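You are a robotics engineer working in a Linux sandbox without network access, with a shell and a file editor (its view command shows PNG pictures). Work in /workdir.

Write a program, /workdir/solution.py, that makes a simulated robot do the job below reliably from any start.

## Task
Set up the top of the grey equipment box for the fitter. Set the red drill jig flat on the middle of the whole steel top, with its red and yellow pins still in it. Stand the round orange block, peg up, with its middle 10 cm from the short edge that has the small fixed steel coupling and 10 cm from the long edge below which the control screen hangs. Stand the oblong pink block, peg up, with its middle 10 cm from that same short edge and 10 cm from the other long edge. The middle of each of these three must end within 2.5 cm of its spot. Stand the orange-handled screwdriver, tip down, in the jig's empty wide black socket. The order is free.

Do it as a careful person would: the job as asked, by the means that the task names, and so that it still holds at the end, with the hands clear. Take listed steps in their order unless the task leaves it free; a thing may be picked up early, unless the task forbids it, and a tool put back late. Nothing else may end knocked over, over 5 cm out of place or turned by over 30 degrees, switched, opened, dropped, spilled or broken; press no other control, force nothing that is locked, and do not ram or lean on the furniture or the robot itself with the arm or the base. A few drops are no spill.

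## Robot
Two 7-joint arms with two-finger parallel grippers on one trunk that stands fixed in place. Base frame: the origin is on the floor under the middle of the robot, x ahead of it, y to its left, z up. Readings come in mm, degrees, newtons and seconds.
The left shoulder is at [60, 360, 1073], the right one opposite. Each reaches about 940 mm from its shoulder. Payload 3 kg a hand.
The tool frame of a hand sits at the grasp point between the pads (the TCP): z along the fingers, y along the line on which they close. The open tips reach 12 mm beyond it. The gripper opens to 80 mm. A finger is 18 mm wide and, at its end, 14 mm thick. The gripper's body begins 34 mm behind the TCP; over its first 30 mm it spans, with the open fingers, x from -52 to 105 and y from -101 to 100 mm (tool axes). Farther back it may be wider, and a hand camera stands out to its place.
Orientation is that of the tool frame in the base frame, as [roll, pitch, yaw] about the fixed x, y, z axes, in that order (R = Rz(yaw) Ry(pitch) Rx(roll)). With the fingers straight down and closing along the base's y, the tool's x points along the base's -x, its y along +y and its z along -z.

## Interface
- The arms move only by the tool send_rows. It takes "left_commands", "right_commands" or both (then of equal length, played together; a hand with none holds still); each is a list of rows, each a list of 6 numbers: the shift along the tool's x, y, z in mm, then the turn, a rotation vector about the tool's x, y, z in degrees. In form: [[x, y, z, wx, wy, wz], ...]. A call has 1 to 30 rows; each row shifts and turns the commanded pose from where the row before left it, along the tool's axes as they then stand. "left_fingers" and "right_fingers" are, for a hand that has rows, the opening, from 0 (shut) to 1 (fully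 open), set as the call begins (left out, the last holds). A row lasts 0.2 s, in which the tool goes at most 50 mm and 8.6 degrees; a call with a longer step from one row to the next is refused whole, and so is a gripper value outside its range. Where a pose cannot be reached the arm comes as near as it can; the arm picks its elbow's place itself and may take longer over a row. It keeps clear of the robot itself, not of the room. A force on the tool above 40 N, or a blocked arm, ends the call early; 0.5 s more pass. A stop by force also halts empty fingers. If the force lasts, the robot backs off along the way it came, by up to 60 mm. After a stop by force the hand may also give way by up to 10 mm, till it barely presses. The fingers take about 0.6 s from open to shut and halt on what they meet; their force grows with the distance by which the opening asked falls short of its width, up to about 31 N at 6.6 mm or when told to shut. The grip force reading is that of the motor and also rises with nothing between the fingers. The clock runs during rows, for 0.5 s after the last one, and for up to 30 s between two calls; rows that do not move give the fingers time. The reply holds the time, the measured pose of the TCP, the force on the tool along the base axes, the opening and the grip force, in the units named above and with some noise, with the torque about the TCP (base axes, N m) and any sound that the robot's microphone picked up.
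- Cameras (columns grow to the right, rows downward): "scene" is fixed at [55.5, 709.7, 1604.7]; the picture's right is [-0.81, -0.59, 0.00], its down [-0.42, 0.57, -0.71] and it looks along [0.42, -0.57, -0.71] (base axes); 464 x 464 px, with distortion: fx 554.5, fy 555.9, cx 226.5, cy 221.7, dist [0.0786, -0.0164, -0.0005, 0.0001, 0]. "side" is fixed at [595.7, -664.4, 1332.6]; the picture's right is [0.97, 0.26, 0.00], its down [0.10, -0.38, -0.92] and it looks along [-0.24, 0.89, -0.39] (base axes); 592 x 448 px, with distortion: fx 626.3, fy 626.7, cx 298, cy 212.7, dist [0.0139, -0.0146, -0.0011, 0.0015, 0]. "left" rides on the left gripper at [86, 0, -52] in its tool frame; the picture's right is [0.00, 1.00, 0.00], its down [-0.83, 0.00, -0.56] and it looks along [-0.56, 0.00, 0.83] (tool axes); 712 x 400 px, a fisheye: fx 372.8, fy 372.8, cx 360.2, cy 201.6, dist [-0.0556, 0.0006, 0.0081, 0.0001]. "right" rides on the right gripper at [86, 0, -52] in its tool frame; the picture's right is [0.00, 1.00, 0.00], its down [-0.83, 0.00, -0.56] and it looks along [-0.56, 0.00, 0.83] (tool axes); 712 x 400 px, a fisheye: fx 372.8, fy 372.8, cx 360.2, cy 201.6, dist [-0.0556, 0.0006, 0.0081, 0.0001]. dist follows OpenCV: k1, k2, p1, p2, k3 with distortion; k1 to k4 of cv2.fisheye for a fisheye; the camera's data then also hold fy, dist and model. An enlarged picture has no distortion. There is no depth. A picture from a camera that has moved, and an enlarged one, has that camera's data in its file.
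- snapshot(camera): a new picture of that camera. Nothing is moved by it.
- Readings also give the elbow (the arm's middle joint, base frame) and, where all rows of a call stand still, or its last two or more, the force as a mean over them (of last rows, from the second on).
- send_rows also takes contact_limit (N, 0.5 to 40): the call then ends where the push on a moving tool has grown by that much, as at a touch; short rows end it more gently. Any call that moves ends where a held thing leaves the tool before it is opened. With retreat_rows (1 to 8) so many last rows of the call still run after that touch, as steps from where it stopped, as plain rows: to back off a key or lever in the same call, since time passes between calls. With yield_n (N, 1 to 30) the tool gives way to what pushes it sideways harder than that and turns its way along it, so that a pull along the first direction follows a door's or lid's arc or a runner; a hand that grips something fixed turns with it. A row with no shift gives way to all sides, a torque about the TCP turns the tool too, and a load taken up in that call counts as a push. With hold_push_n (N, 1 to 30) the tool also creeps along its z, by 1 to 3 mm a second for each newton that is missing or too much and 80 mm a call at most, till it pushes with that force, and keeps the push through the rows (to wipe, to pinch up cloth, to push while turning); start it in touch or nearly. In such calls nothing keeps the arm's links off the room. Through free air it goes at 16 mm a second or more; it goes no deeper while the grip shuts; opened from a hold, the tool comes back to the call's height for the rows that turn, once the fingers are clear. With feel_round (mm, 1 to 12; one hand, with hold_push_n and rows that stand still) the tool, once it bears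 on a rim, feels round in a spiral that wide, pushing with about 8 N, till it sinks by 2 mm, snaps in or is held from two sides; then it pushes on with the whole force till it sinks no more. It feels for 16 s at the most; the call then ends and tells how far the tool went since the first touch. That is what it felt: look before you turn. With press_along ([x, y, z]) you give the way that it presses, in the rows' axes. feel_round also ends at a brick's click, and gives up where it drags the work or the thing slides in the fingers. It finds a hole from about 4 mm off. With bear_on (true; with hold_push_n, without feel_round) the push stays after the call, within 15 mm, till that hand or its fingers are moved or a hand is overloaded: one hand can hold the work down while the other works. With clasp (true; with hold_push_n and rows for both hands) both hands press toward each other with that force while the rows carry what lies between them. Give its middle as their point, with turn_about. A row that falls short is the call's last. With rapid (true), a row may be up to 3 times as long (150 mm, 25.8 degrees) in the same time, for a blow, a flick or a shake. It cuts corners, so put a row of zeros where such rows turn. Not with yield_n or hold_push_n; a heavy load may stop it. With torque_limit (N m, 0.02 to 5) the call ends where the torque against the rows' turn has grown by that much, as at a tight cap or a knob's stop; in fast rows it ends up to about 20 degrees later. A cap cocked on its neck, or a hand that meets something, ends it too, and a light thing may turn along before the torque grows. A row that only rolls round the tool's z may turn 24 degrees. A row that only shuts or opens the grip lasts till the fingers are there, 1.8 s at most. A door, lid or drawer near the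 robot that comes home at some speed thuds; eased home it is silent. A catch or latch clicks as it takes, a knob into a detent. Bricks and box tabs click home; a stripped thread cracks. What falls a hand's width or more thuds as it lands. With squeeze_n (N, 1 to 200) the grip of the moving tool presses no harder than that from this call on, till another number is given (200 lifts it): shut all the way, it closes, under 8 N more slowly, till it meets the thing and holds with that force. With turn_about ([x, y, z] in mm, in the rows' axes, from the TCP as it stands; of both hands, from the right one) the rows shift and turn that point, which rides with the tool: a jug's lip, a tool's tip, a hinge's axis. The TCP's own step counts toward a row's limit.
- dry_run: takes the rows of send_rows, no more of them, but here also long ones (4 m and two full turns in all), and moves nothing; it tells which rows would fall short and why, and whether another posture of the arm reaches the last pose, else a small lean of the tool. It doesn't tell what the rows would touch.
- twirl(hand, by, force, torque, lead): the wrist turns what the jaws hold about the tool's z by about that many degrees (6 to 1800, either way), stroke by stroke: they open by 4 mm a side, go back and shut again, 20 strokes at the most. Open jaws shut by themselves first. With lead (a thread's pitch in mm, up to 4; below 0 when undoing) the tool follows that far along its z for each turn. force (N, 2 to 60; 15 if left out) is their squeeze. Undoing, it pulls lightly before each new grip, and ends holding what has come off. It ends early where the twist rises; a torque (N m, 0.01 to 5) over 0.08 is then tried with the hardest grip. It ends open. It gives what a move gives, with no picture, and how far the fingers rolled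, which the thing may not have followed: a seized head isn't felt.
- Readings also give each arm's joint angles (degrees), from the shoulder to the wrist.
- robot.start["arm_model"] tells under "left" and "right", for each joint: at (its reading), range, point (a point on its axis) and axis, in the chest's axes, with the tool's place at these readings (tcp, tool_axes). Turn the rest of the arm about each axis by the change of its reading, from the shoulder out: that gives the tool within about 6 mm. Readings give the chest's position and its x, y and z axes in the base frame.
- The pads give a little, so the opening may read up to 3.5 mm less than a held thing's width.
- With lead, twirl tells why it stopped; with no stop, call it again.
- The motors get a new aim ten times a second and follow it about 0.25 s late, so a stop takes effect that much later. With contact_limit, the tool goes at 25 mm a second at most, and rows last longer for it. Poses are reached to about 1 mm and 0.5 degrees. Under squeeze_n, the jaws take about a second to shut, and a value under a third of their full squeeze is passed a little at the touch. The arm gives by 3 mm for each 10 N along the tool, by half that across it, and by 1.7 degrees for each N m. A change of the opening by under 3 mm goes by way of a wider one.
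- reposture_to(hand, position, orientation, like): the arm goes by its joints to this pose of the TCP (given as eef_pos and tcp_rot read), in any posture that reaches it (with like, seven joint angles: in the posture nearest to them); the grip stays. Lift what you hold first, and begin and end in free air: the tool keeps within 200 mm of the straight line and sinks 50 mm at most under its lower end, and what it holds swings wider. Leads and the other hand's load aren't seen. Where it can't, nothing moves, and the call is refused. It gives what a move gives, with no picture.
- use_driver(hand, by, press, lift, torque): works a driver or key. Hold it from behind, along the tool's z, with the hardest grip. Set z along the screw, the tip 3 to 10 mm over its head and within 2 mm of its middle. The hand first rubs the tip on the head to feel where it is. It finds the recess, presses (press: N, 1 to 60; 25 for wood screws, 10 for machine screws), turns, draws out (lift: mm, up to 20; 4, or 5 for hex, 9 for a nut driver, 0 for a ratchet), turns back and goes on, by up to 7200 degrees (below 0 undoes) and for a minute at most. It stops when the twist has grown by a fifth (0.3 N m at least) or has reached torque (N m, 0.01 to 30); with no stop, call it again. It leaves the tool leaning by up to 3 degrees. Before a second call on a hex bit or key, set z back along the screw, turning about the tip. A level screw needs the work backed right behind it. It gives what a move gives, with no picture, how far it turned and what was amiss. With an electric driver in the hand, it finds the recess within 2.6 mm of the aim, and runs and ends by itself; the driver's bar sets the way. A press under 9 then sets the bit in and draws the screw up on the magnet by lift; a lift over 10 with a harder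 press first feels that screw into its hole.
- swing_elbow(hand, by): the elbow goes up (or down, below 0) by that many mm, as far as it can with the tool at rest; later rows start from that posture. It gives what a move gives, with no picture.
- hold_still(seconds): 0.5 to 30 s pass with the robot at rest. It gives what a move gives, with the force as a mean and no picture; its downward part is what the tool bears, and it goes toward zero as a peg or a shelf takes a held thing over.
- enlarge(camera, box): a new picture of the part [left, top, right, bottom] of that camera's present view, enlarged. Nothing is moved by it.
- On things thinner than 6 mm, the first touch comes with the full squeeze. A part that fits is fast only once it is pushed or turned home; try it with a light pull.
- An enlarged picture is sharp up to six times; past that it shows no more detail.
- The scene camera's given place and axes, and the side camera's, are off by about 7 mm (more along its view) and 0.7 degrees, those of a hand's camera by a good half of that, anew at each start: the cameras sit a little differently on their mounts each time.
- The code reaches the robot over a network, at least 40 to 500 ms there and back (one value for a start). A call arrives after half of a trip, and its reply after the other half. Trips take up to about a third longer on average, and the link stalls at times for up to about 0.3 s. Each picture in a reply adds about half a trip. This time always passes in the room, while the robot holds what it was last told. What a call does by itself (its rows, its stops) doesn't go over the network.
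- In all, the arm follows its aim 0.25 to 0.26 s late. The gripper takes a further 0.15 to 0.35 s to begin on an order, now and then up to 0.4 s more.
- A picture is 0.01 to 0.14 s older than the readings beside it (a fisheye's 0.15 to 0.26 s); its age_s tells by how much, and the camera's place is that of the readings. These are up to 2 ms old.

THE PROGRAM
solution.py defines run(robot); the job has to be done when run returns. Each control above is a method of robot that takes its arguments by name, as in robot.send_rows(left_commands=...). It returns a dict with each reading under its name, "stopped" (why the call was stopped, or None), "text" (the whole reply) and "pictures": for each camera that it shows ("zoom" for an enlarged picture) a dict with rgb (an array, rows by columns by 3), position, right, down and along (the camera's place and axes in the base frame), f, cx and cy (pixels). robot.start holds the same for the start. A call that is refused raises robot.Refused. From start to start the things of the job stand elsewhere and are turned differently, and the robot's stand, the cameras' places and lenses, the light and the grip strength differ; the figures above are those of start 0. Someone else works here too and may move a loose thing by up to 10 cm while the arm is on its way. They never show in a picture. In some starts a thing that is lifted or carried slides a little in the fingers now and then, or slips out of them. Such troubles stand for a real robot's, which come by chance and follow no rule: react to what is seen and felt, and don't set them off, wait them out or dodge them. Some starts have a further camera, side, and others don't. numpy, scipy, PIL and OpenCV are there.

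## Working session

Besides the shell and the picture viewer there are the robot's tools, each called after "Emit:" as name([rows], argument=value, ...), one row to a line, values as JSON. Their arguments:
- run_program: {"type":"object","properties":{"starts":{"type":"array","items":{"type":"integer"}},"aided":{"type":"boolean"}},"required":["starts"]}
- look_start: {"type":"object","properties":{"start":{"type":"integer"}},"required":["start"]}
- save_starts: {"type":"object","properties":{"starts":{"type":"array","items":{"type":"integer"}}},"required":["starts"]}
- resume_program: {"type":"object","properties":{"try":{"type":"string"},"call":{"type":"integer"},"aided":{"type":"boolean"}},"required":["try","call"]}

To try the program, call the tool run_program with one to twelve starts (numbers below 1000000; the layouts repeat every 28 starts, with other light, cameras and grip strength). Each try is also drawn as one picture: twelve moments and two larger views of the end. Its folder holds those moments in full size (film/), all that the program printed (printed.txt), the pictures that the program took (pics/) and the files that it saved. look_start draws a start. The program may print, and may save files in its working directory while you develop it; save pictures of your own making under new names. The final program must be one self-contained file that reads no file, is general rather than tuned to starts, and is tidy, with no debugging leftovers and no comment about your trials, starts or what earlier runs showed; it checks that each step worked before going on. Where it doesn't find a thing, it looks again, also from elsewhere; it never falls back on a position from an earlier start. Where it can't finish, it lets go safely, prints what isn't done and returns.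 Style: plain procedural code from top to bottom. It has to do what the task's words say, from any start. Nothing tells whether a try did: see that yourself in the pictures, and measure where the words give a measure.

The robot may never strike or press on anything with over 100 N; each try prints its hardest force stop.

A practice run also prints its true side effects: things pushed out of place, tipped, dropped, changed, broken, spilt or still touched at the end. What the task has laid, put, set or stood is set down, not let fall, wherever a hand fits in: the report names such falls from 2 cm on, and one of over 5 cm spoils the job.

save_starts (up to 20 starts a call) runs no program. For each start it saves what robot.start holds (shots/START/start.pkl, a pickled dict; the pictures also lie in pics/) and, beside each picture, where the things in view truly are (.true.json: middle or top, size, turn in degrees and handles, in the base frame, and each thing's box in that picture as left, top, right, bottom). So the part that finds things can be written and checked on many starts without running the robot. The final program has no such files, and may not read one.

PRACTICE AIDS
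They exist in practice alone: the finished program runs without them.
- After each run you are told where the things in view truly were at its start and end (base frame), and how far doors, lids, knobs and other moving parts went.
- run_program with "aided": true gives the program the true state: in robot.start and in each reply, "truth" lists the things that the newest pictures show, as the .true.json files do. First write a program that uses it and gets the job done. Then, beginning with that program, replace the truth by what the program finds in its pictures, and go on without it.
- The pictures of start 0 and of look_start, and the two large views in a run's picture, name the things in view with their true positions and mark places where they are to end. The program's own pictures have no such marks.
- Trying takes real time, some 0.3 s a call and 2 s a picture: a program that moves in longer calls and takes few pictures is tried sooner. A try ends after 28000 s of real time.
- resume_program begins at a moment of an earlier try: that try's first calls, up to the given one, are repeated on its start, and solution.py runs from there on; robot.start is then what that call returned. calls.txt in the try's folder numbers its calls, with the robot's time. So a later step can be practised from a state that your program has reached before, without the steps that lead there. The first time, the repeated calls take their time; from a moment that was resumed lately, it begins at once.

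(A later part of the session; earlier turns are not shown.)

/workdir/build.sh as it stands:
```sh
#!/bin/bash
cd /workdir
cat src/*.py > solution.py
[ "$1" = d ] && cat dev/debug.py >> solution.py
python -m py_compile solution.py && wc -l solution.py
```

```bash
cd /workdir && cat src/g_act.py
```

```text
# ---------------------------------------------------------------- handling

def holds(world, hand, name):
    narrowest, widest = GRIPS[name]["held"]
    return narrowest < world["reading"][hand + "_width"] < widest


def let_go(world, hand, name):
    """Open the fingers and take the hand clear."""
    world["holding"] = None
    set_fingers(world, hand, np.clip(world["reading"][hand + "_width"] + 24, GRIPS[name]["opening"], 80))
    pose = drawn_back(grip_pose(world, hand))
    follow(world, hand, [pose], 8)
    follow(world, hand, [above(world, hand, pose)[0]])


def pick(world, plan):
    """Look at the thing from just above it and, if all is as planned for, grip it."""
    name, hand, planned = plan["name"], plan["hand"], dict(world["poses"])
    clear, high = above(world, hand, plan["grasp"])
    if not park(world, other(hand)):
        return False
    if miss(world, hand, clear) > 130 or miss(world, hand, above(world, hand, grip_pose(world, hand))[0]) > 5:
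        if not travel(world, hand, high, inverse(world["arms"][hand], high[None], plan["joints"])[0][0]):
            world["failed grasps"].append(plan["grasp"])
            return False
    world["parked"].discard(hand)
    follow(world, hand, [clear], **{hand + "_fingers": GRIPS[name]["opening"] / 80})
    if not look(world, [name]):
        world["failed grasps"].append(plan["grasp"])
        return False
    if any(differs(thing, planned.get(thing, frame()), pose) for thing, pose in world["poses"].items()):
        return False

    shift, spin = difference(planned[name], world["poses"][name])
    grasp = moved(plan["grasp"], shift, spin * [0, 0, name != "round"])
    if not reach_round(world, hand, grasp):
        world["failed grasps"].append(grasp)
        return False
    set_fingers(world, hand, 0)
    if not holds(world, hand, name):
        let_go(world, hand, name)
        return False
    world["holding"] = hand, riders(world, name)
    return True


def reach_round(world, hand, grasp):
    """Lower the open fingers round a thing, slowly at the end. If they meet something, rise again."""
    over, near = (moved(grasp, upward(rise)) for rise in (max(grip_pose(world, hand)[2, 3] - grasp[2, 3], 25), 25))
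    if settle(world, hand, over) and follow(world, hand, [near], 5, contact_limit=5) and settle(world, hand, near):
        follow(world, hand, [grasp], 2, contact_limit=5)
    if miss(world, hand, grasp) < 6:
        return True
    follow(world, hand, [over], 15)
    return False


def set_down(world, hand, name, depth):
    """Lower a thing until the top takes its weight, let go and look where it is."""
    if holds(world, hand, name):
        lowest = moved(grip_pose(world, hand), upward(-depth - 14))
        follow(world, hand, [lowest], 2, contact_limit=3 + (0 if is_slid(world, name) else GRIPS[name]["weight"]))
    pose, load = world["poses"][name], world["holding"][1]
    place = [*pose[:2, 3], world["height"] + HANDLE_RADIUS * (name == "driver")]
    world["poses"][name] = frame(place, upward(azimuth(pose[:3, 1]) - 90))
    let_go(world, hand, name)
    look(world, load)


def back_off(world, hand, name, way, lift):
    """Go back along the way to the nearest place where the carried thing can stand clear of the others."""
    here = grip_pose(world, hand)
    passed = way[np.linalg.norm(difference(here, way)[0], axis=1).argmin()::-1]
    load = placed(passed @ np.linalg.inv(here) @ world["poses"][name], LOAD_POINTS[name]) - upward(lift)
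    clear = np.append(gaps(bystanders(world, name), load).min(0) > 8, True)
    follow(world, hand, passed[:clear.argmax() + 1], 10)


def carry(world, plan):
    """If the thing sits in the fingers as planned, lift it, take it along the planned way and set it down.

    A light bump on the way, as when the thing has slid down, ends the carry so that it is gripped anew.
    Once that has happened with the jig, it stays on the top and is slid the rest of the way.
    """
    name, hand, start = plan["name"], plan["hand"], grip_pose(world, plan["hand"])
    expected = world["poses"][name]
    update(world, take_views(world, [hand]), name, False)
    if np.linalg.norm(difference(expected, world["poses"][name])[0]) > 15:
        let_go(world, hand, name)
        return
    world["poses"][name] = expected
    fading = np.linspace(1, 0, len(plan["way"]))[:, None]
    shift, spin = difference(plan["grasp"], start)
    way = moved(plan["way"], shift * fading, spin * fading)
    lifted = follow(world, hand, way[:1], 6) and holds(world, hand, name)
    arrived = lifted and follow(world, hand, way, contact_limit=GRIPS[name]["weight"] if is_slid(world, name) else 3)
    if holds(world, hand, name) and not arrived:
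        world["failed grasps"].append(start)
        back_off(world, hand, name, way, way[0, 2, 3] - start[2, 3])
    set_down(world, hand, name, grip_pose(world, hand)[2, 3] - start[2, 3])
    if name == "jig" and not arrived:
        world["jig too heavy"] = True


def watch_driver(world, hand, doubt):
    """See how the screwdriver sits in the fingers. True if it is still held.

    A sideways slip of its tip by less than doubt is put down to the pictures.
    """
    gripped = world["poses"]["driver"]
    if not holds(world, hand, "driver"):
        return False
    if not look(world, ["driver"], world["cameras"], placed(gripped, TIP * 0.6)):
        return False
    slip = placed(world["poses"]["driver"], TIP) - placed(gripped, TIP)
    slide = gripped[:3, 1] * (gripped[:3, 1] @ slip)
    if np.linalg.norm(slip - slide) < doubt:
        world["poses"]["driver"] = moved(gripped, slide)
    return holds(world, hand, "driver")


def seat_driver(world, hand):
    """Lower the tip into the socket, trying round about where the collar lands on the rim. True once it is in."""
    driver, floor = world["poses"]["driver"], placed(world["poses"]["jig"], SOCKET_FLOOR)
    seated = frame(floor + upward(TIP[1]), turn_tip_down(driver)) @ frame(-driver[:3, 3]) @ grip_pose(world, hand)
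    hover, low = moved(seated, SOCKET_RIM - SOCKET_FLOOR + upward(TIP_HOVER)), moved(seated, upward(COLLAR_CLEAR))
    rings = [(0, 0), *((3, angle) for angle in range(0, 360, 60)), *((5.5, angle) for angle in range(0, 360, 36))]
    if settle(world, hand, hover) and follow(world, hand, [low], 3, contact_limit=4):
        for radius, angle in rings:
            pose = moved(low, placed(frame(spin=upward(angle)), [radius, 0, 0]))
            settle(world, hand, pose)
            follow(world, hand, [moved(pose, upward(-COLLAR_CLEAR - 5))], 1.5, contact_limit=4)
            if tip_in_jig(world)[0][2] > SEATED and angle == 0 and not watch_driver(world, hand, 30):
                break
            if not holds(world, hand, "driver"):
                break
            if tip_in_jig(world)[0][2] < SEATED:
                return True
            follow(world, hand, [pose], 4)
    if holds(world, hand, "driver"):
        follow(world, hand, [moved(grip_pose(world, hand), upward(hover[2, 3] - grip_pose(world, hand)[2, 3]))], 8)
    return False


def stand_driver(world, hand):
    """Turn the gripped screwdriver tip down and stand it in the socket; failing that, lay it back."""
    start, passed = grip_pose(world, hand), []
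    for doubt in (6, 6, 6, 0, 0, 0):
        if not watch_driver(world, hand, doubt):
            break
        tip, lean = tip_in_jig(world)
        if np.linalg.norm(tip[:2]) < 10 and lean < 5:
            if seat_driver(world, hand):
                let_go(world, hand, "driver")
                return
        else:
            joints = np.array([world["reading"][hand + "_joint angles"]], float)
            plan = plan_stand(world, {hand: (grip_pose(world, hand)[None], joints, np.zeros(1))})
            if not plan:
                break
            way = plan["turning"] if lean > 45 else plan["crossing"]
            passed.append(way[0])
            if not follow(world, hand, way, 20):
                break
            passed += list(way[1:])
    if holds(world, hand, "driver"):
        world["failed grasps"].append(start)
        follow(world, hand, passed[::-1], 20)
    set_down(world, hand, "driver", grip_pose(world, hand)[2, 3] - start[2, 3])


# ---------------------------------------------------------------- the job

def pins_seen(world, views):
    """Whether the pictures show the yellow and the red cap above their bushes."""
    shown = []
    for cap, hues in ([0, 0, 73], (0.6, 1.3)), ([0, -65, 88], (-0.3, 0.35)):
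        votes = []
        for view in views:
            grid = ground_grid(placed(world["poses"]["jig"], cap), 4, world["height"] + cap[2], 2.0)
            pixels = project(world, view, grid)
            if in_sight(view, grid, pixels).all():
                red, green, blue = np.median(sample(view["image"], pixels), (0, 1))
                votes.append(red > 1.15 * blue and hues[0] < (green - blue) / (red - blue) < hues[1])
        shown.append(2 * sum(votes) >= len(votes) > 0)
    return all(shown)


def find_top(world):
    """Survey from more and more sides until the top and its coupling are found."""
    views = [make_view(world, camera, picture) for camera, picture in world["reading"]["pictures"].items()]
    for hand in HANDS:
        park(world, hand)
    views += take_views(world, world["cameras"])
    return any(survey(world, views, swing) for swing in (0, 30, -60))


def work(world):
    """Do whatever is open, one thing at a time, until a last look with both hands clear finds nothing to do."""
    searches, checked = 0, False
    for attempt in range(40):
        lost = [name for name in JOB if name in world["unsure"]]
        open_jobs = [name for name in JOB if name not in lost and not in_place(world, name)]
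        if lost and searches < 4:
            look_elsewhere(world, lost[0], searches)
            searches += 1
            continue
        plan = open_jobs and next_plan(world, open_jobs, attempt < 20)
        if plan:
            checked = False
            if pick(world, plan):
                if "way" in plan:
                    carry(world, plan)
                else:
                    stand_driver(world, plan["hand"])
                searches *= bool(lost)
        elif checked:
            return
        else:
            for hand in HANDS:
                park(world, hand)
            look(world, JOB, world["cameras"])
            checked = True


def run(robot):
    start = robot.start
    world = {"robot": robot, "reading": start, "cameras": list(start["pictures"]),
             "arms": {hand: read_arm(start, hand) for hand in HANDS},
             "mounts": {camera: np.zeros(6) for camera in start["pictures"]},
             "pad shifts": {hand: frame() for hand in HANDS},
             "height": TOP_HEIGHT, "middle": np.array([600.0, 0.0, TOP_HEIGHT]),
             "poses": {}, "unsure": set(), "parked": set(), "failed grasps": [], "holding": None,
             "jig too heavy": False}
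    found = False
    try:
        found = find_top(world)
        if found:
            work(world)
    except robot.Refused as refusal:
        print("Stopped, as the robot refused a call:", refusal)
        if world["holding"]:
            hand, load = world["holding"]
            set_down(world, hand, load[0], 120)
    for hand in HANDS:
        park(world, hand)

    if not found:
        print("Not done: the top of the box and its coupling were not found, so nothing was moved.")
        return
    problems = [f"the {TITLES[name]} is not seen in its place" for name in JOB
                if name in world["unsure"] or not in_place(world, name)]
    if "jig" in world["poses"] and not pins_seen(world, take_views(world, HANDS)):
        problems.append("the two pins are not seen in the jig")
    print("Not done: " + "; ".join(problems) + "." if problems else "Done: all four things are in their places.")
```

```bash
cd /workdir && cat > dev/pins.py <<'EOF'
import sys,glob,numpy as np,cv2
from PIL import Image,ImageDraw
ds=sys.argv[1:];S=210
out=Image.new('RGB',(6*S,S*2*len(ds)))
for j,d in enumerate(ds):
  for i,f in enumerate(sorted(glob.glob('runs/'+d+'/film/*.png'))):
    im=Image.open(f).convert('RGB');w,h=im.size
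    a=np.asarray(im).astype(int);m=(a[...,0]>1.9*a[...,1])&(a[...,0]>1.9*a[...,2])&(a[...,0]>100)
    b=cv2.blur(m.astype(np.float32),(w//12,w//12));y,x=np.unravel_index(b.argmax(),b.shape);r=w*0.09
    t=im.crop((int(x-r),int(y-r*1.2),int(x+r),int(y+r*0.8))).resize((S,S),Image.LANCZOS);ImageDraw.Draw(t).text((4,4),d[-3:]+' '+f.split('/')[-1],fill='yellow')
    out.paste(t,(i%6*S,(2*j+i//6)*S))
out.save('/tmp/pins.png')
EOF
python dev/pins.py 046_start516 046_start521
```

```text
(no output)
```

View /tmp/pins.png

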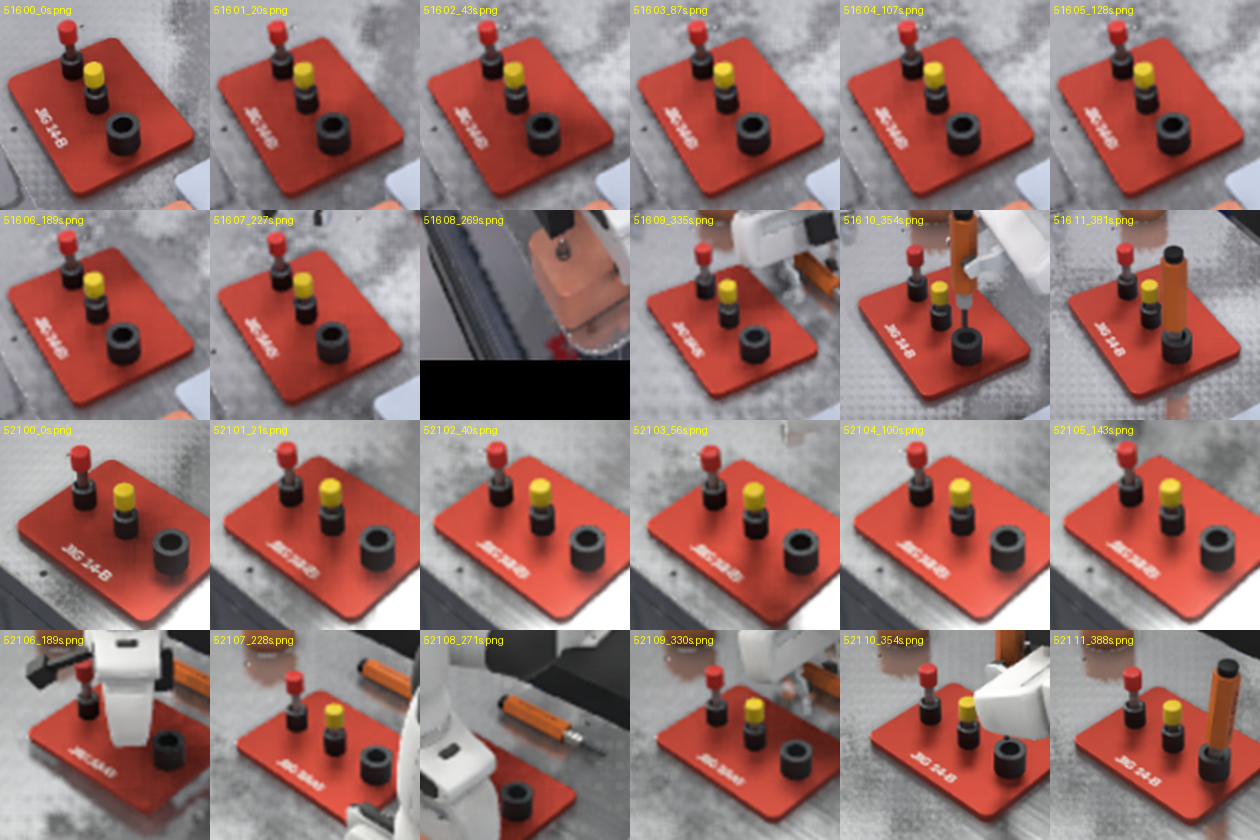

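```bash
cd /workdir && cat dev/debug.py && sed -n '1,200p' src/a_shapes.py
```

```text
# ================= debug =================
import time as _time, pickle as _pickle, traceback as _tb
np.set_printoptions(precision=1,suppress=True,linewidth=200)
_D={'truth':{},'n':0,'t0':_time.time()}
_NM={'drill jig':'jig','round locating nest':'round','oblong locating nest':'oblong','torque driver':'driver','sealed kit pack':'packs'}
_CEN={'jig':[0,0,21],'round':[0,0,41.5],'oblong':[0,0,41.5],'driver':[0,25.2,0],'packs':[0,0,26]}
def _log(*a):
    with open('log.txt','a') as f: print(f"[{_D['W']['reading']['clock'] if 'W' in _D else 0:.0f}s/{_time.time()-_D['t0']:.0f}]",*a,file=f)
def _truth(r):
    for t in r.get('truth',[]) or []:
        if t['name'] in _NM:_D['truth'][_NM[t['name']]]=t
def _wrap(name,after,before=None):
    f=globals()[name]
    def g(*a,**k):
        _D['W']=a[0]
        c=before(*a,**k) if before else None
        r=f(*a,**k);after(r,c,*a,**k);return r
    globals()[name]=g
def _errs(W,names=FACES):
    o=''
    for n in names:
        if n in W['poses'] and n in _D['truth']:
            t=_D['truth'][n];d=placed(W['poses'][n],_CEN[n])-t['centre']
            o+=f" {n}{'?' if n in W['unsure'] else ''} {d if n=='driver' else d[:2]}"+(f" tilt{t['tilt']}" if t.get('tilt') else '')
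    return o
def _cmd(r,c,W,name,**k):
    _truth(r)
    if r.get('stopped'):
        h='left' if 'left_commands' in k or k.get('hand')=='left' else 'right'
        _log('    stop',name,h,str(r['stopped'])[:150],np.array(r[h+'_eef_pos']),r[h+'_ft_force'],r[h+'_torque'],r[h+'_width'])
    for key in r:
        if 'sound' in key or 'heard' in key:_log('    sound',r[key])
_wrap('command',_cmd)
def _tv(r,c,W,*a,**k):
    _D['n']+=1
    keep={k:v for k,v in W.items() if k not in('robot','reading')};keep['reading']={k:v for k,v in W['reading'].items() if k not in('pictures','text')}
    _pickle.dump((keep,[dict(v,image=v['image'].astype(np.uint8),blocked=v['blocked'].astype(np.uint16)) for v in r],dict(_D['truth'])),open(f"look{_D['n']:02d}.pkl",'wb'))
_wrap('take_views',_tv)
_mv=make_view
_sc={}
def _tp(r,c,W,views,name,*a,**k):_sc.setdefault(name,[]).append(f'{r[0]:.2f}/{r[1]}')
_wrap('try_pose',_tp)
def _lk(r,c,W,wanted,*a,**k):
    _log('  look',_D['n'],wanted,r,' '.join(f"{n}:{v[0]}{'>'+max(v) if len(v)>1 else ''}" for n,v in _sc.items()),'|',_errs(W))
    if 'driver' in wanted and 'jig' in W['poses'] and W['poses']['driver'][2,1]<-.5:_log('     tip',*tip_in_jig(W))
_wrap('look',_lk,lambda *a,**k:_sc.clear())
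_wrap('look_elsewhere',_lk,lambda *a,**k:_sc.clear())
def _sv(r,c,W,*a):
    _log('survey',r,_errs(W),'height',round(W['height'],1),'pads',[p[:3,3] for p in W['pad shifts'].values()],'top',W['middle'],round(float(azimuth(W['top'][:3,0])),1) if r else None)
_wrap('survey',_sv)
def _pl(p,c,W,*a):
    if not p:return _log('NO PLAN',a)
    g=p['grasp'];o=f"PLAN {p['name']} {p['hand']} h{(azimuth(g[:3,1])+90)%360-180:.0f} t{np.degrees(np.arcsin(-g[2,0])):.0f} at{g[:3,3]} c{p['cost']:.0f}"
    if 'way' in p:w=p['way'];o+=f" lift{w[0][2,3]-g[2,3]:.0f} turn{difference(g,w[-1])[1][2]:.0f} to{w[-1][:2,3]}"
    else:e=p['crossing'][-1];o+=f" az{azimuth(e[:3,2]):.0f} lev{np.degrees(np.arcsin(-e[2,2])):.0f} cam{'UP' if e[2,0]>0 else 'DN'}"
    _log(o)
_wrap('next_plan',_pl)
def _fo(r,c,W,h,poses,*a,**k):
    s,w=difference(grip_pose(W,h),poses[-1])
    if not r and not W['reading']['stopped'] or r and miss(W,h,poses[-1])>5:_log('    follow',r,h,s,w,W['reading'][h+'_joint angles'],W['reading']['text'][-200:] if not r else '')
_wrap('follow',_fo)
_wrap('travel',lambda r,c,W,h,p,q:r or _log('    TRAVEL FAILED',h,p[:3,3],q,grip_pose(W,h)[:3,3]))
_wrap('reach_round',lambda r,c,W,h,g:_log('  reach',r,*difference(grip_pose(W,h),g)))
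_wrap('set_fingers',lambda r,c,W,h,o:_log('  fingers',h,o,'->',r,W['reading'][h+'_gripper_force'],W['reading'][h+'_ft_force']))
_wrap('pick',lambda r,c,W,p:r or _log('  pick gave up'))
_wrap('plan_stand',lambda r,c,W,o:_log('  plan_stand',r and round(r['cost'])))
_wrap('back_off',lambda r,c,W,h,n,*a:_log('  BACK_OFF',n,c,'->',grip_pose(W,h)[:3,3],W['reading'][h+'_width'],_errs(W,[n,'jig']),_D['truth'].get(n,{}).get('centre')),lambda W,h,*a:grip_pose(W,h)[:3,3])
_wrap('seat_driver',lambda r,c,W,h:_log('  seat',r))
def _up(r,c,W,V,name,wanted,*a):
    if len(V)==1 and W['holding'] and W['holding'][1][0]==name and not wanted:_log('  gripcheck',_D['n'],name,*difference(c,W['poses'][name]),_sc.get(name),_errs(W,[name]))
_wrap('update',_up,lambda W,V,name,*a:(_sc.pop(name,0) if len(V)==1 else 0,W['poses'].get(name))[1])
_run=run
def run(robot):
    _truth(robot.start)
    if 0 and int(robot.start['pictures']['scene']['rgb'].sum())%2:robot.start['pictures'].pop('side',None);_log('no side')
    try:_run(robot)
    except Exception:
        print(_tb.format_exc()[-900:])
    _log('END')
"""Set up the top of the equipment box: drill jig, round block, oblong block and screwdriver.

The cameras find the things by colour and fit their known shapes to the edges in the pictures. Each
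thing is looked at again just before it is gripped, carried low round the others, set down by touch
and checked. Where a block has no low way, the jig or the screwdriver is moved aside for it first.
If the fingers can't hold the heavy jig up, they slide it along the top instead.
Lengths are in mm, angles in degrees; a pose is a 4 x 4 matrix in the base frame.
"""
import itertools

import cv2
import numpy as np
from scipy.sparse import coo_matrix, csgraph
from scipy.spatial import ConvexHull, cKDTree
from scipy.spatial.transform import Rotation

HANDS = ("left", "right")
JOB = ("round", "jig", "oblong", "driver")
BLOCKS = ("round", "oblong")
TITLES = {"round": "round block", "jig": "drill jig", "oblong": "oblong block", "driver": "screwdriver"}

# The steel top. In its frame the coupling is at the -y end, which puts the screen below the -x edge.
TOP_WIDTH, TOP_LENGTH, TOP_CORNER, TOP_HEIGHT = 450.0, 688.0, 40.0, 866.0
COUPLING = np.array([-4.0, 39.0 - TOP_LENGTH / 2, 0.0])
FROM_EDGE = 100.0
SPOTS = {"jig": (0.0, 0.0, 0.0),
         "round": (FROM_EDGE - TOP_WIDTH / 2, FROM_EDGE - TOP_LENGTH / 2, 0.0),
         "oblong": (TOP_WIDTH / 2 - FROM_EDGE, FROM_EDGE - TOP_LENGTH / 2, 0.0)}

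# Points in the frames of the jig and of the screwdriver, whose y runs from mid-handle to the tip.
SOCKET_FLOOR, SOCKET_RIM = np.array([0.0, 65.0, 1.0]), np.array([0.0, 65.0, 42.5])
TIP = np.array([0.0, 109.8, 0.0])
HANDLE_RADIUS = 13.0
LEAN = 13.5  # of the screwdriver as it rests in the socket


# ---------------------------------------------------------------- geometry

def combinations(*choices):
    """One array for each list of choices; together they hold every way to take one from each."""
    return np.array(list(itertools.product(*choices))).T


def frame(place=(0, 0, 0), spin=(0, 0, 0)):
    """Pose from a place and a rotation vector; either may be a stack."""
    place, spin = np.broadcast_arrays(np.asarray(place, float), np.asarray(spin, float))
    pose = np.tile(np.eye(4), place.shape[:-1] + (1, 1))
    pose[..., :3, :3] = Rotation.from_rotvec(np.radians(spin.reshape(-1, 3))).as_matrix().reshape(place.shape + (3,))
    pose[..., :3, 3] = place
    return pose


def spin_of(pose):
    rotations = Rotation.from_matrix(pose[..., :3, :3].reshape(-1, 3, 3))
    return rotations.as_rotvec(degrees=True).reshape(pose.shape[:-2] + (3,))


def azimuth(direction):
    return np.degrees(np.arctan2(direction[..., 1], direction[..., 0]))


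def upward(amount):
    return np.multiply.outer(amount, [0.0, 0.0, 1.0])


def placed(pose, points):
    """Points of a frame (or of each of a stack of frames) in the base frame."""
    points = np.asarray(points, float)
    origin = pose[..., :3, 3] if points.ndim == 1 else pose[..., None, :3, 3]
    return points @ np.swapaxes(pose[..., :3, :3], -1, -2) + origin


def moved(pose, shift=(0, 0, 0), spin=(0, 0, 0)):
    """A pose shifted along the base axes and turned about its own origin."""
    origin = pose[..., :3, 3]
    return frame(origin + shift, spin) @ frame(-origin) @ pose


def difference(first, last):
    return last[..., :3, 3] - first[..., :3, 3], spin_of(last @ np.linalg.inv(first))


def between(first, last, share):
    shift, spin = difference(first, last)
    return moved(first, shift * share, spin * share)


def hand_down(heading, tilt):
    """Tool axes with the fingers down, leaning by tilt towards heading and closing across it."""
    return frame(spin=upward(heading)) @ frame(spin=np.multiply.outer(180.0 - np.asarray(tilt), [0, 1, 0]))


def outline(width, length, corner):
    angle = np.radians(np.linspace(0, 90, 7))
    quarter = np.c_[width / 2 - corner + corner * np.cos(angle), length / 2 - corner + corner * np.sin(angle)]
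    return np.vstack([quarter, quarter[::-1] * [-1, 1], -quarter, quarter[::-1] * [1, -1]])


def solid(corners, rounding, cue):
    """A convex part. Its cue lists mixes of red, green and blue, one of which drops off at its outline."""
    low, high = corners.min(0), corners.max(0)
    return {"corners": corners, "planes": np.unique(ConvexHull(corners).equations.round(4), axis=0),
            "middle": (low + high) / 2, "half": (high - low) / 2, "rounding": rounding, "cue": cue}


def slab(width, length, corner, low, high, cue=None, bevel=0.5, at=(0, 0)):
    levels = (low, 0), (high - bevel, 0), (high - 0.3 * bevel, 0.3 * bevel), (high, bevel)
    rings = [np.insert(outline(width - 2 * inset, length - 2 * inset, corner - inset) + at, 2, z, axis=1)
             for z, inset in levels]
    return solid(np.vstack(rings), corner, cue)


def post(diameter, low, high, cue=None, bevel=0.5, at=(0, 0)):
    return slab(diameter, diameter, diameter / 2, low, high, cue, bevel, at)


def rod(diameter, start, end, cue=None, sides=16):
    angle = np.arange(sides) * 2 * np.pi / sides
    ring = np.c_[np.cos(angle), np.sin(angle)] * diameter / 2
    return solid(np.vstack([np.insert(ring, 1, y, axis=1) for y in (start, end)]), 0.0, cue)


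def pad(side):
    ring = outline(18.9, 40.0, 6.0) - [0, 8.1]
    ring[:, 1] = np.maximum(ring[:, 1], -5.3)
    return solid(np.vstack([np.insert(ring, 1, side * y, axis=1) for y in (40.0, 48.6)]), 0.0, BLACK)


WARM, DARK, PALE, BLACK = [(1.0, -0.3, -0.7)], [(-1.0, 0.0, 0.0)], [(-0.6, 0.0, 1.0)], [(-0.33, -0.33, -0.33)]
LESS_RED = [(-0.6, 2.0, -1.4)]

# The part that the fingers hold comes first. Pegs are given at every place where they may stand.
SHAPES = {
    "jig": [post(26.6, 12.3, 38.5, DARK), slab(149, 199.5, 12.4, 0, 12.3, WARM, 1.5),
            post(36.7, 12.3, 42.5, DARK, at=(0, 65)), post(26.6, 12.3, 38.5, DARK, at=(0, -65)),
            post(25, 42, 75), post(27, 42, 91, at=(0, -65))],
    "round": [post(76.3, 0, 60.2, WARM, 2), post(44, 59, 83)],
    "oblong": [slab(114.2, 70, 12, 0, 60.2, WARM, 2), post(16, 59, 83, at=(40, 0)), post(16, 59, 83, at=(-40, 0))],
    "driver": [rod(29.8, -49.2, 49.2, WARM + LESS_RED, 6), rod(21, -59.2, -49.2, DARK), rod(18, 49.2, 75.2),
               rod(6.8, 75.2, TIP[1], DARK)],
    "packs": [slab(229, 114, 12, 0, 49), slab(227, 112, 12, 49, 53, PALE, 2)],
    "coupling": [post(44, 0, 53)],
    "pads": [pad(1), pad(-1)],
    "room for the hand": [slab(216, 70, 10, 18, 80)],
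}
SHAPES["cap and shaft"] = SHAPES["driver"][1:]
FAR = 30.0  # gaps wider than this are all alike


def shell(lower, upper, spacing):
    """Points on the surface of a tapered box; each end is (x from, x to, y from, y to, z)."""
    lower, upper = np.array(lower, float), np.array(upper, float)
    sizes = np.abs([upper[1] - upper[0], upper[3] - upper[2], upper[4] - lower[4]])
    grid = combinations(*(np.linspace(0, 1, int(size / spacing) + 2) for size in sizes)).T
    x, y, z = grid[(grid % 1 == 0).any(1)].T
    ends = lower + np.outer(z, upper - lower)
    return np.c_[ends[:, 0] + x * (ends[:, 1] - ends[:, 0]), ends[:, 2] + y * (ends[:, 3] - ends[:, 2]), ends[:, 4]]


def finger_points(opening):
    finger = np.vstack([shell((-3.5, 3.5, 0, 14, 12), (-8.5, 8.5, 0, 14, 9), 12),
                        shell((-9.5, 9.5, 0, 15, 5), (-10.5, 10.5, 0, 27, -34), 12)]) + [0, opening / 2, 0]
    return np.vstack([finger, finger * [1, -1, 1]])


# The rest of a hand, in the tool frame: body, side box, camera, camera stalk and wrist.
HAND_POINTS = np.vstack([shell((-20, 20, -102, 102, -34), (-30, 30, -102, 102, -110), 16),
                         shell((-52, -28, -20, 20, -40), (-52, -28, -20, 20, -80), 16),
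                         shell((70, 106, -17, 17, -47), (70, 106, -17, 17, -84), 19),
                         shell((30, 70, -8, 8, -70), (30, 70, -8, 8, -95), 26),
                         shell((-48, 48, -70, 70, -115), (-48, 48, -48, 48, -260), 40)])
PAD_MIDDLE = 3.3  # along the tool's z


def thing_points(name):
    """Points along the lengthwise edges of a thing's parts."""
    points = []
    for part in SHAPES[name]:
        corners = part["corners"] - part["middle"]
        if name == "driver":
            points += [corners * [1, share, 1] + part["middle"] for share in (0, 0.5, 1)]
        else:
            ring = corners[:28]
            points += [(ring + (np.roll(ring, 1, 0) - ring) * share) * [1, 1, level] + part["middle"]
                       for share in np.arange(8) / 8 for level in (-1, 0, 1)]
    points = np.vstack(points)
    return points[np.unique(np.round(points / 9), axis=0, return_index=True)[1]]


def gaps(things, points, skip=None):
    """Distance from each set of points to each part of the (name, pose) things: below 0 inside, FAR at most."""
    flat = points.reshape(-1, 3)
    found = [np.full(len(flat) // points.shape[-2], FAR)]
    for name, pose in things:
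        corners = placed(pose, np.vstack([part["corners"] for part in SHAPES[name]]))
        near = np.flatnonzero(flat[:, 2] < corners[:, 2].max() + FAR)
        for axis in (0, 1):
            along = flat[near, axis]
            near = near[(along > corners[:, axis].min() - FAR) & (along < corners[:, axis].max() + FAR)]
        local = placed(np.linalg.inv(pose), flat[near])
```

```bash
cd /workdir && awk 'NR>170 && NR<330' runs/046_start519/calls.txt | awk '{printf "%s:%s:%s ", $1,$2,substr($4,1,4)}'; echo; ls runs/046_start519/pics | grep png | tr '\n' ' '
```

```text
171:355.6:enla 172:356.1:snap 173:356.6:enla 174:357.2:snap 175:357.7:snap 176:358.3:enla 177:360.9:send 178:362.0:send 179:363.0:send 180:367.1:send 181:368.1:send 182:369.3:send 183:370.3:send 184:371.9:send 185:373.2:hold 186:373.6:snap 187:374.1:enla 188:374.6:snap 189:375.1:enla 190:375.7:snap 191:376.3:snap 192:376.9:enla 193:379.7:send 194:380.7:send 195:381.8:send 196:382.8:send 197:384.4:send 198:385.7:hold 199:386.1:snap 200:386.6:enla 201:387.2:snap 202:387.7:enla 203:388.3:snap 204:388.8:snap 205:389.3:enla 206:392.1:send 207:393.1:send 208:394.2:send 209:395.2:send 210:396.7:send 211:397.8:send 212:398.9:send 213:399.9:send 214:400.9:send 215:403.6:send 216:405.1:send 217:406.1:send 218:407.2:send 219:408.4:send 220:411.0:send 221:412.5:send 222:413.5:send 223:414.5:send 224:415.6:send 225:417.1:send 226:418.2:send 227:419.2:send 228:420.3:send 229:421.3:send 230:422.9:send 231:423.9:send 232:425.0:send 233:426.1:send 234:427.1:send 235:428.8:send 236:430.2:hold 237:430.6:snap 238:431.1:enla 239:431.6:snap 240:432.1:enla 241:432.7:snap 242:433.2:snap 243:433.8:enla 244:436.4:send 245:437.5:send 246:438.5:send 247:439.5:send 248:441.1:send 249:442.1:send 250:443.2:send 251:444.2:send 252:445.3:send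 253:446.9:send 254:447.9:send 255:449.0:send 256:450.0:send 257:451.0:send 258:452.6:send 259:453.7:send 260:454.7:send 261:455.8:send 262:456.9:send 263:458.5:send 264:459.5:send 265:460.6:send 266:461.7:send 267:462.7:send 268:464.3:send 269:465.4:send 270:466.4:send 271:467.5:send 272:468.6:send 273:470.1:send 274:471.2:send 275:472.2:send 276:473.3:send 277:475.0:send 278:476.1:send 279:477.1:send 280:478.2:send 281:479.2:send 282:481.0:send 283:482.1:send 284:483.1:send 285:484.1:send 286:485.2:send 287:486.7:send 288:487.9:send 289:490.0:send 290:491.3:hold 291:491.7:snap 292:492.2:enla 293:492.8:snap 294:493.3:enla 295:493.8:snap 296:494.4:snap 297:494.9:enla 298:497.4:send 299:498.5:send 300:499.5:send 301:503.8:send 302:504.8:send 303:505.9:send 304:507.0:send 305:508.6:send 306:509.9:hold 307:510.3:snap 308:510.8:enla 309:511.3:snap 310:511.8:enla 311:512.4:snap 312:512.9:snap 313:513.4:enla 314:515.9:send 315:516.9:send 316:518.0:send 317:519.1:send 318:520.6:send 319:522.0:hold 320:522.3:snap 321:522.8:enla 322:523.4:snap 323:524.0:enla 324:524.5:snap 325:525.1:snap 326:525.6:enla 327:528.1:send 328:529.1:send 329:530.2:send 
000_left.png 000_right.png 000_scene.png 000_side.png 005_scene.png 006_right.png 007_left.png 008_side.png 012_right.png 016_right.png 020_right.png 023_right.png 028_left.png 032_left.png 036_left.png 039_left.png 044_left.png 045_right.png 059_left.png 070_left.png 071_right.png 077_left.png 079_right.png 091_left.png 100_left.png 101_right.png 107_left.png 108_right.png 120_left.png 131_left.png 132_right.png 139_left.png 140_right.png 157_left.png 158_right.png 165_left.png 166_right.png 178_scene.png 179_zoom.png 180_right.png 181_zoom.png 182_left.png 183_side.png 184_zoom.png 187_scene.png 188_zoom.png 189_right.png 190_zoom.png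 191_left.png 192_side.png 193_zoom.png 196_scene.png 197_zoom.png 198_right.png 199_zoom.png 200_left.png 201_side.png 202_zoom.png 212_scene.png 213_zoom.png 214_right.png 215_zoom.png 216_left.png 217_side.png 218_zoom.png 225_scene.png 226_zoom.png 227_right.png 228_zoom.png 229_left.png 230_side.png 231_zoom.png 265_scene.png 266_zoom.png 267_right.png 268_zoom.png 269_left.png 270_side.png 271_zoom.png 321_scene.png 322_zoom.png 323_right.png 324_zoom.png 325_left.png 326_side.png 327_zoom.png 337_scene.png 338_zoom.png 339_right.png 340_zoom.png 341_left.png 342_side.png 343_zoom.png 350_scene.png 351_zoom.png 352_right.png 353_zoom.png 354_left.png 355_side.png 356_zoom.png 387_scene.png 388_zoom.png 389_right.png 390_zoom.png 391_left.png 392_side.png 393_zoom.png 442_scene.png 443_zoom.png 444_right.png 445_zoom.png 446_left.png 447_side.png 448_zoom.png 456_scene.png 457_zoom.png 458_right.png 459_zoom.png 460_left.png 461_side.png 462_zoom.png 469_scene.png 470_zoom.png 471_right.png 472_zoom.png 473_left.png 474_side.png 475_zoom.png 507_scene.png 508_zoom.png 509_right.png 510_zoom.png 511_left.png 512_side.png 513_zoom.png 563_scene.png 564_zoom.png 565_right.png 566_zoom.png 567_left.png 568_side.png 569_zoom.png 579_scene.png 580_zoom.png 581_right.png 582_zoom.png 583_left.png 584_side.png 585_zoom.png 592_scene.png 593_zoom.png 594_right.png 595_zoom.png 596_left.png 597_side.png 598_zoom.png 631_scene.png 632_zoom.png 633_right.png 634_zoom.png 635_left.png 636_side.png 637_zoom.png 690_left.png 691_right.png 694_left.png 695_right.png 707_scene.png 708_zoom.png 709_right.png 710_zoom.png 711_left.png 712_side.png 713_zoom.png 716_scene.png 717_zoom.png 718_right.png 719_zoom.png 720_left.png 721_side.png 722_zoom.png 725_scene.png 726_zoom.png 727_right.png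 728_zoom.png 729_left.png 730_side.png 731_zoom.png 746_scene.png 747_right.png 748_left.png 749_side.png 751_left.png 752_right.png 
```

```bash
cd /workdir && ./build.sh d && sed -n 200,290p src/a_shapes.py && cat src/d_move.py
```

```text
1588 solution.py
        local = placed(np.linalg.inv(pose), flat[near])
        for part in SHAPES[name]:
            if part is not skip:
                x, y, z = (np.abs(local - part["middle"]) - part["half"]).T
                aside = box_distance(x + part["rounding"], y + part["rounding"]) - part["rounding"]
                found.append(found[0].copy())
                np.minimum.at(found[-1], near // points.shape[-2], box_distance(aside, z))
    return np.reshape(found, (-1, *points.shape[:-2]))


def crowding(distances):
    """Cost of coming that near to each part."""
    return (30 / np.maximum(distances, 0.5) - 30 / FAR + 20 * np.maximum(-distances, 0)).sum(0)


def box_distance(first, second):
    return np.hypot(np.maximum(first, 0), np.maximum(second, 0)) + np.minimum(np.maximum(first, second), 0)


def inside_top(top, points):
    """How far points lie inside the rim of the top."""
    local = np.abs(placed(np.linalg.inv(top), points))
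    return np.minimum(TOP_WIDTH / 2 - local[..., 0], TOP_LENGTH / 2 - local[..., 1])


# ---------------------------------------------------------------- moving

def command(world, name, **arguments):
    """Call one of the robot's controls. The poses of things in a hand go along with it."""
    hand, load = world["holding"] or (HANDS[0], ())
    before = tool_pose(world, hand)
    world["reading"] = getattr(world["robot"], name)(**arguments)
    for thing in load:
        world["poses"][thing] = tool_pose(world, hand) @ np.linalg.inv(before) @ world["poses"][thing]
    return world["reading"]


def miss(world, hand, pose):
    """How far the hand is from a pose, with a degree counted as 2 mm."""
    shift, spin = difference(grip_pose(world, hand), pose)
    return np.linalg.norm(shift) + 2 * np.linalg.norm(spin)


def follow(world, hand, poses, step=30.0, **options):
    """Take the hand through poses. False if it is stopped or falls short."""
    way = [grip_pose(world, hand)]
    for pose in poses:
        shift, spin = difference(way[-1], pose)
        count = int(max(np.linalg.norm(shift) / step, np.linalg.norm(spin) / 6)) + 1
        way += list(between(way[-1], pose, np.arange(1, count + 1)[:, None] / count))
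    for first in range(1, len(way), 30):
        part = np.array([grip_pose(world, hand), *way[first:first + 30]])
        tools = part @ np.linalg.inv(world["pad shifts"][hand])
        steps = np.linalg.inv(tools[:-1]) @ tools[1:]
        rows = np.c_[steps[:, :3, 3], spin_of(steps)].tolist()
        if command(world, "send_rows", **{hand + "_commands": rows}, **options)["stopped"]:
            return False
        if np.linalg.norm(difference(grip_pose(world, hand), part[-1])[0]) > 15 or miss(world, hand, part[-1]) > 20:
            return False
    return True


def settle(world, hand, pose):
    """Bring the hand exactly to a pose close by."""
    for _ in range(3):
        if miss(world, hand, pose) > 0.8:
            follow(world, hand, [pose], 15)
    return miss(world, hand, pose) < 4


def set_fingers(world, hand, opening):
    reading = command(world, "send_rows", **{hand + "_commands": [[0.0] * 6], hand + "_fingers": float(opening) / 80})
    return reading[hand + "_width"]


def skyline(world):
    """Height of the tallest thing on the top."""
    corners = [placed(pose, part["corners"]) for name, pose in world["poses"].items() for part in SHAPES[name]]
    return np.vstack([*corners, upward([world["height"] + 90])])[:, 2].max()


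def above(world, hand, poses):
    """The poses raised just clear of all things, and further to where the arm may travel by its joints."""
    lowest = placed(poses, np.vstack([HAND_POINTS, finger_points(80)]))[..., 2].min(-1)
    inward = (world["arms"][hand]["point"][0] - poses[..., :3, 3]) * [1, 1, 0]
    reach = np.linalg.norm(inward, axis=-1, keepdims=True)
    clear = moved(poses, upward(np.maximum(skyline(world) + 8 - lowest, 0)))
    rise = np.maximum(skyline(world) + 70 + 60 * (poses[..., 2, 2] > -0.8) - lowest, 0)
    return clear, moved(poses, upward(rise) + inward / reach * 45 * (reach > 600) * (rise > 0)[..., None])


def drawn_back(poses):
    """Where the hand goes first on letting go: straight up, or back and up if it lies on its side."""
    return moved(poses, upward(30) - 48 * poses[..., :3, 2] * (poses[..., 2:3, 2] > -0.8))


def travel(world, hand, pose, joints):
    """Rise clear of the things, then go by the joints to a pose in free air."""
    clear, high = above(world, hand, grip_pose(world, hand))
    if miss(world, hand, high) > 8:
        follow(world, hand, [clear, high])
    if miss(world, hand, above(world, hand, grip_pose(world, hand))[0]) > 1:
        return False
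    tool = pose @ np.linalg.inv(world["pad shifts"][hand])
    angles = Rotation.from_matrix(tool[:3, :3]).as_euler("xyz", degrees=True)
    world["parked"].discard(hand)
    try:
        command(world, "reposture_to", hand=hand, position=tool[:3, 3].tolist(), orientation=angles.tolist(),
                like=joints.tolist())
    except world["robot"].Refused:
        return False
    return miss(world, hand, pose) < 15


def travel_to_best(world, hand, poses, costs):
    """Travel to the cheapest of some poses that the arm reaches with ease."""
    joints, room = inverse(world["arms"][hand], poses)
    order = [index for index in np.argsort(costs) if room[index] > 8 and np.isfinite(costs[index])]
    return any(travel(world, hand, poses[index], joints[index]) for index in order[:3])


def park(world, hand):
    """Put a hand high up on its own side, with its camera on the middle of the top."""
    if hand not in world["parked"]:
        side, middle = (1 if hand == "left" else -1), world["middle"]
        place = np.array([420.0, side * np.clip(side * middle[1] + 450, 400, 600), world["height"] + 400])
        sight = middle - place
        slant = np.degrees(np.arctan2(np.linalg.norm(sight[:2]), -sight[2]))
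        swings, tilts = combinations(range(-60, 61, 10), range(0, 31, 5))
        poses = frame(place) @ hand_down(azimuth(sight) + swings, tilts)
        if travel_to_best(world, hand, poses, np.abs(swings) + np.abs(slant - 30 - tilts)):
            world["parked"].add(hand)
    return hand in world["parked"]


def aim_camera(world, hand, target, distance, heading, tilt):
    """Point a hand's camera at a target, as nearly from the given distance and direction as the arm can."""
    swings, tilts, farther = combinations(range(-90, 91, 15), range(-30, 31, 10), (1, 1.25, 1.5))
    sight = np.array([86, 0, -52]) + np.outer(distance * farther, [-0.43, 0, 0.9])
    poses = frame(target) @ hand_down(heading + swings, tilts) @ frame(-sight)
    x, y, z = poses[:, :3, 3].T
    allowed = (z > skyline(world) + 85) & (x > 280) & (y * (1 if hand == "left" else -1) > -200)
    costs = np.where(allowed, np.abs(swings) + np.abs(tilts - tilt) + 80 * (farther - 1), np.inf)
    return park(world, other(hand)) and travel_to_best(world, hand, poses, costs)
```

Emit:
run_program(starts=[519], aided=true)

```text
start 519: the program ran to its end; ended at 393 s after 209 calls; force stops 0; side effects: none; picture: runs/047_start519/film.png
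truly, at the start (base frame, mm): drill jig middle [664.0, 220.0, 887.0], turned 0.0 degrees; equipment box top top [554.0, 120.0, 866.0], turned 0.0 degrees; round locating nest middle [380.0, 440.0, 907.0], turned 0.0 degrees; oblong locating nest middle [719.0, 445.0, 907.0], turned 1.0 degrees; torque driver middle [404.0, 170.0, 879.0], turned 0.0 degrees; jig's bush socket top [664.0, 285.0, 867.0], turned 0.0 degrees; coupling dust cap middle [550.0, -135.0, 909.0], turned 0.0 degrees; sealed kit pack middle [545.0, 435.0, 906.0], turned 1.0 degrees; red locating pin middle [664.0, 155.0, 919.0], turned 0.0 degrees; sealed kit pack middle [543.0, 435.0, 879.0], turned 0.0 degrees; yellow locating pin middle [664.0, 220.0, 911.0], turned 0.0 degrees; pendant power switch middle [311.0, 230.0, 795.0], turned to 90.0 degrees (shut 0.0, open 90.0); pendant stop button middle [311.0, 50.0, 803.0], slid to 0.0 (shut 0.0, open 5.0)
truly, at the end (base frame, mm): drill jig middle [555.0, 172.0, 887.0], turned 0.0 degrees; equipment box top top [554.0, 120.0, 866.0], turned 0.0 degrees; round locating nest middle [427.0, -72.0, 907.0], turned -1.0 degrees; oblong locating nest middle [680.0, -72.0, 907.0], turned 2.0 degrees; torque driver middle [565.0, 230.0, 949.0], turned 82.0 degrees; jig's bush socket top [555.0, 237.0, 867.0], turned 0.0 degrees; sealed kit pack middle [545.0, 435.0, 906.0], turned 1.0 degrees; sealed kit pack middle [543.0, 435.0, 879.0], turned 0.0 degrees
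truly, parts that move: pendant power switch turns from 0 (shut) to 90 (open) degrees: 90 at the start, 90 to 90 on the way, 90 at the end; pendant stop button slides from 0 (shut) to 5 (open) mm: 0 at the start, 0 to 0 on the way, 0 at the end; equipment box isolator turns from 0 (shut) to 90 (open) degrees: 90 at the start, 90 to 90 on the way, 90 at the end; antenna turns from 0 (shut) to 180 (open) degrees: 0 at the start, 0 to 0 on the way, 0 at the end; emergency stop button slides from 0 (shut) to 6 (open) mm: 0 at the start, 0 to 0 on the way, 0 at the end; blue reset button slides from 0 (shut) to 3 (open) mm: -0 at the start, -0 to -0 on the way, -0 at the end; equipment box door turns from 0 (shut) to 110 (open) degrees: 0 at the start, 0 to 0 on the way, 0 at the end
Done: all four things are in their places.
```

```bash
cd /workdir && python - <<'EOF'
from PIL import Image,ImageDraw
import glob
d='runs/046_start519/pics/'
sets=[178,187,196,212,225,265,321,337,350,631]
S=250
out=Image.new('RGB',(5*S,S*6))
for i,n in enumerate(sets):
    for j,k in enumerate((1,3,6)):
        f=glob.glob(d+f'{n+k:03d}_*.png')[0]
        im=Image.open(f).convert('RGB').resize((S,S),Image.LANCZOS);ImageDraw.Draw(im).text((4,4),f.split('/')[-1],fill='yellow')
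        out.paste(im,(i%5*S,(i//5*3+j)*S))
out.save('/tmp/z.png')
EOF
```

```text
(no output)
```

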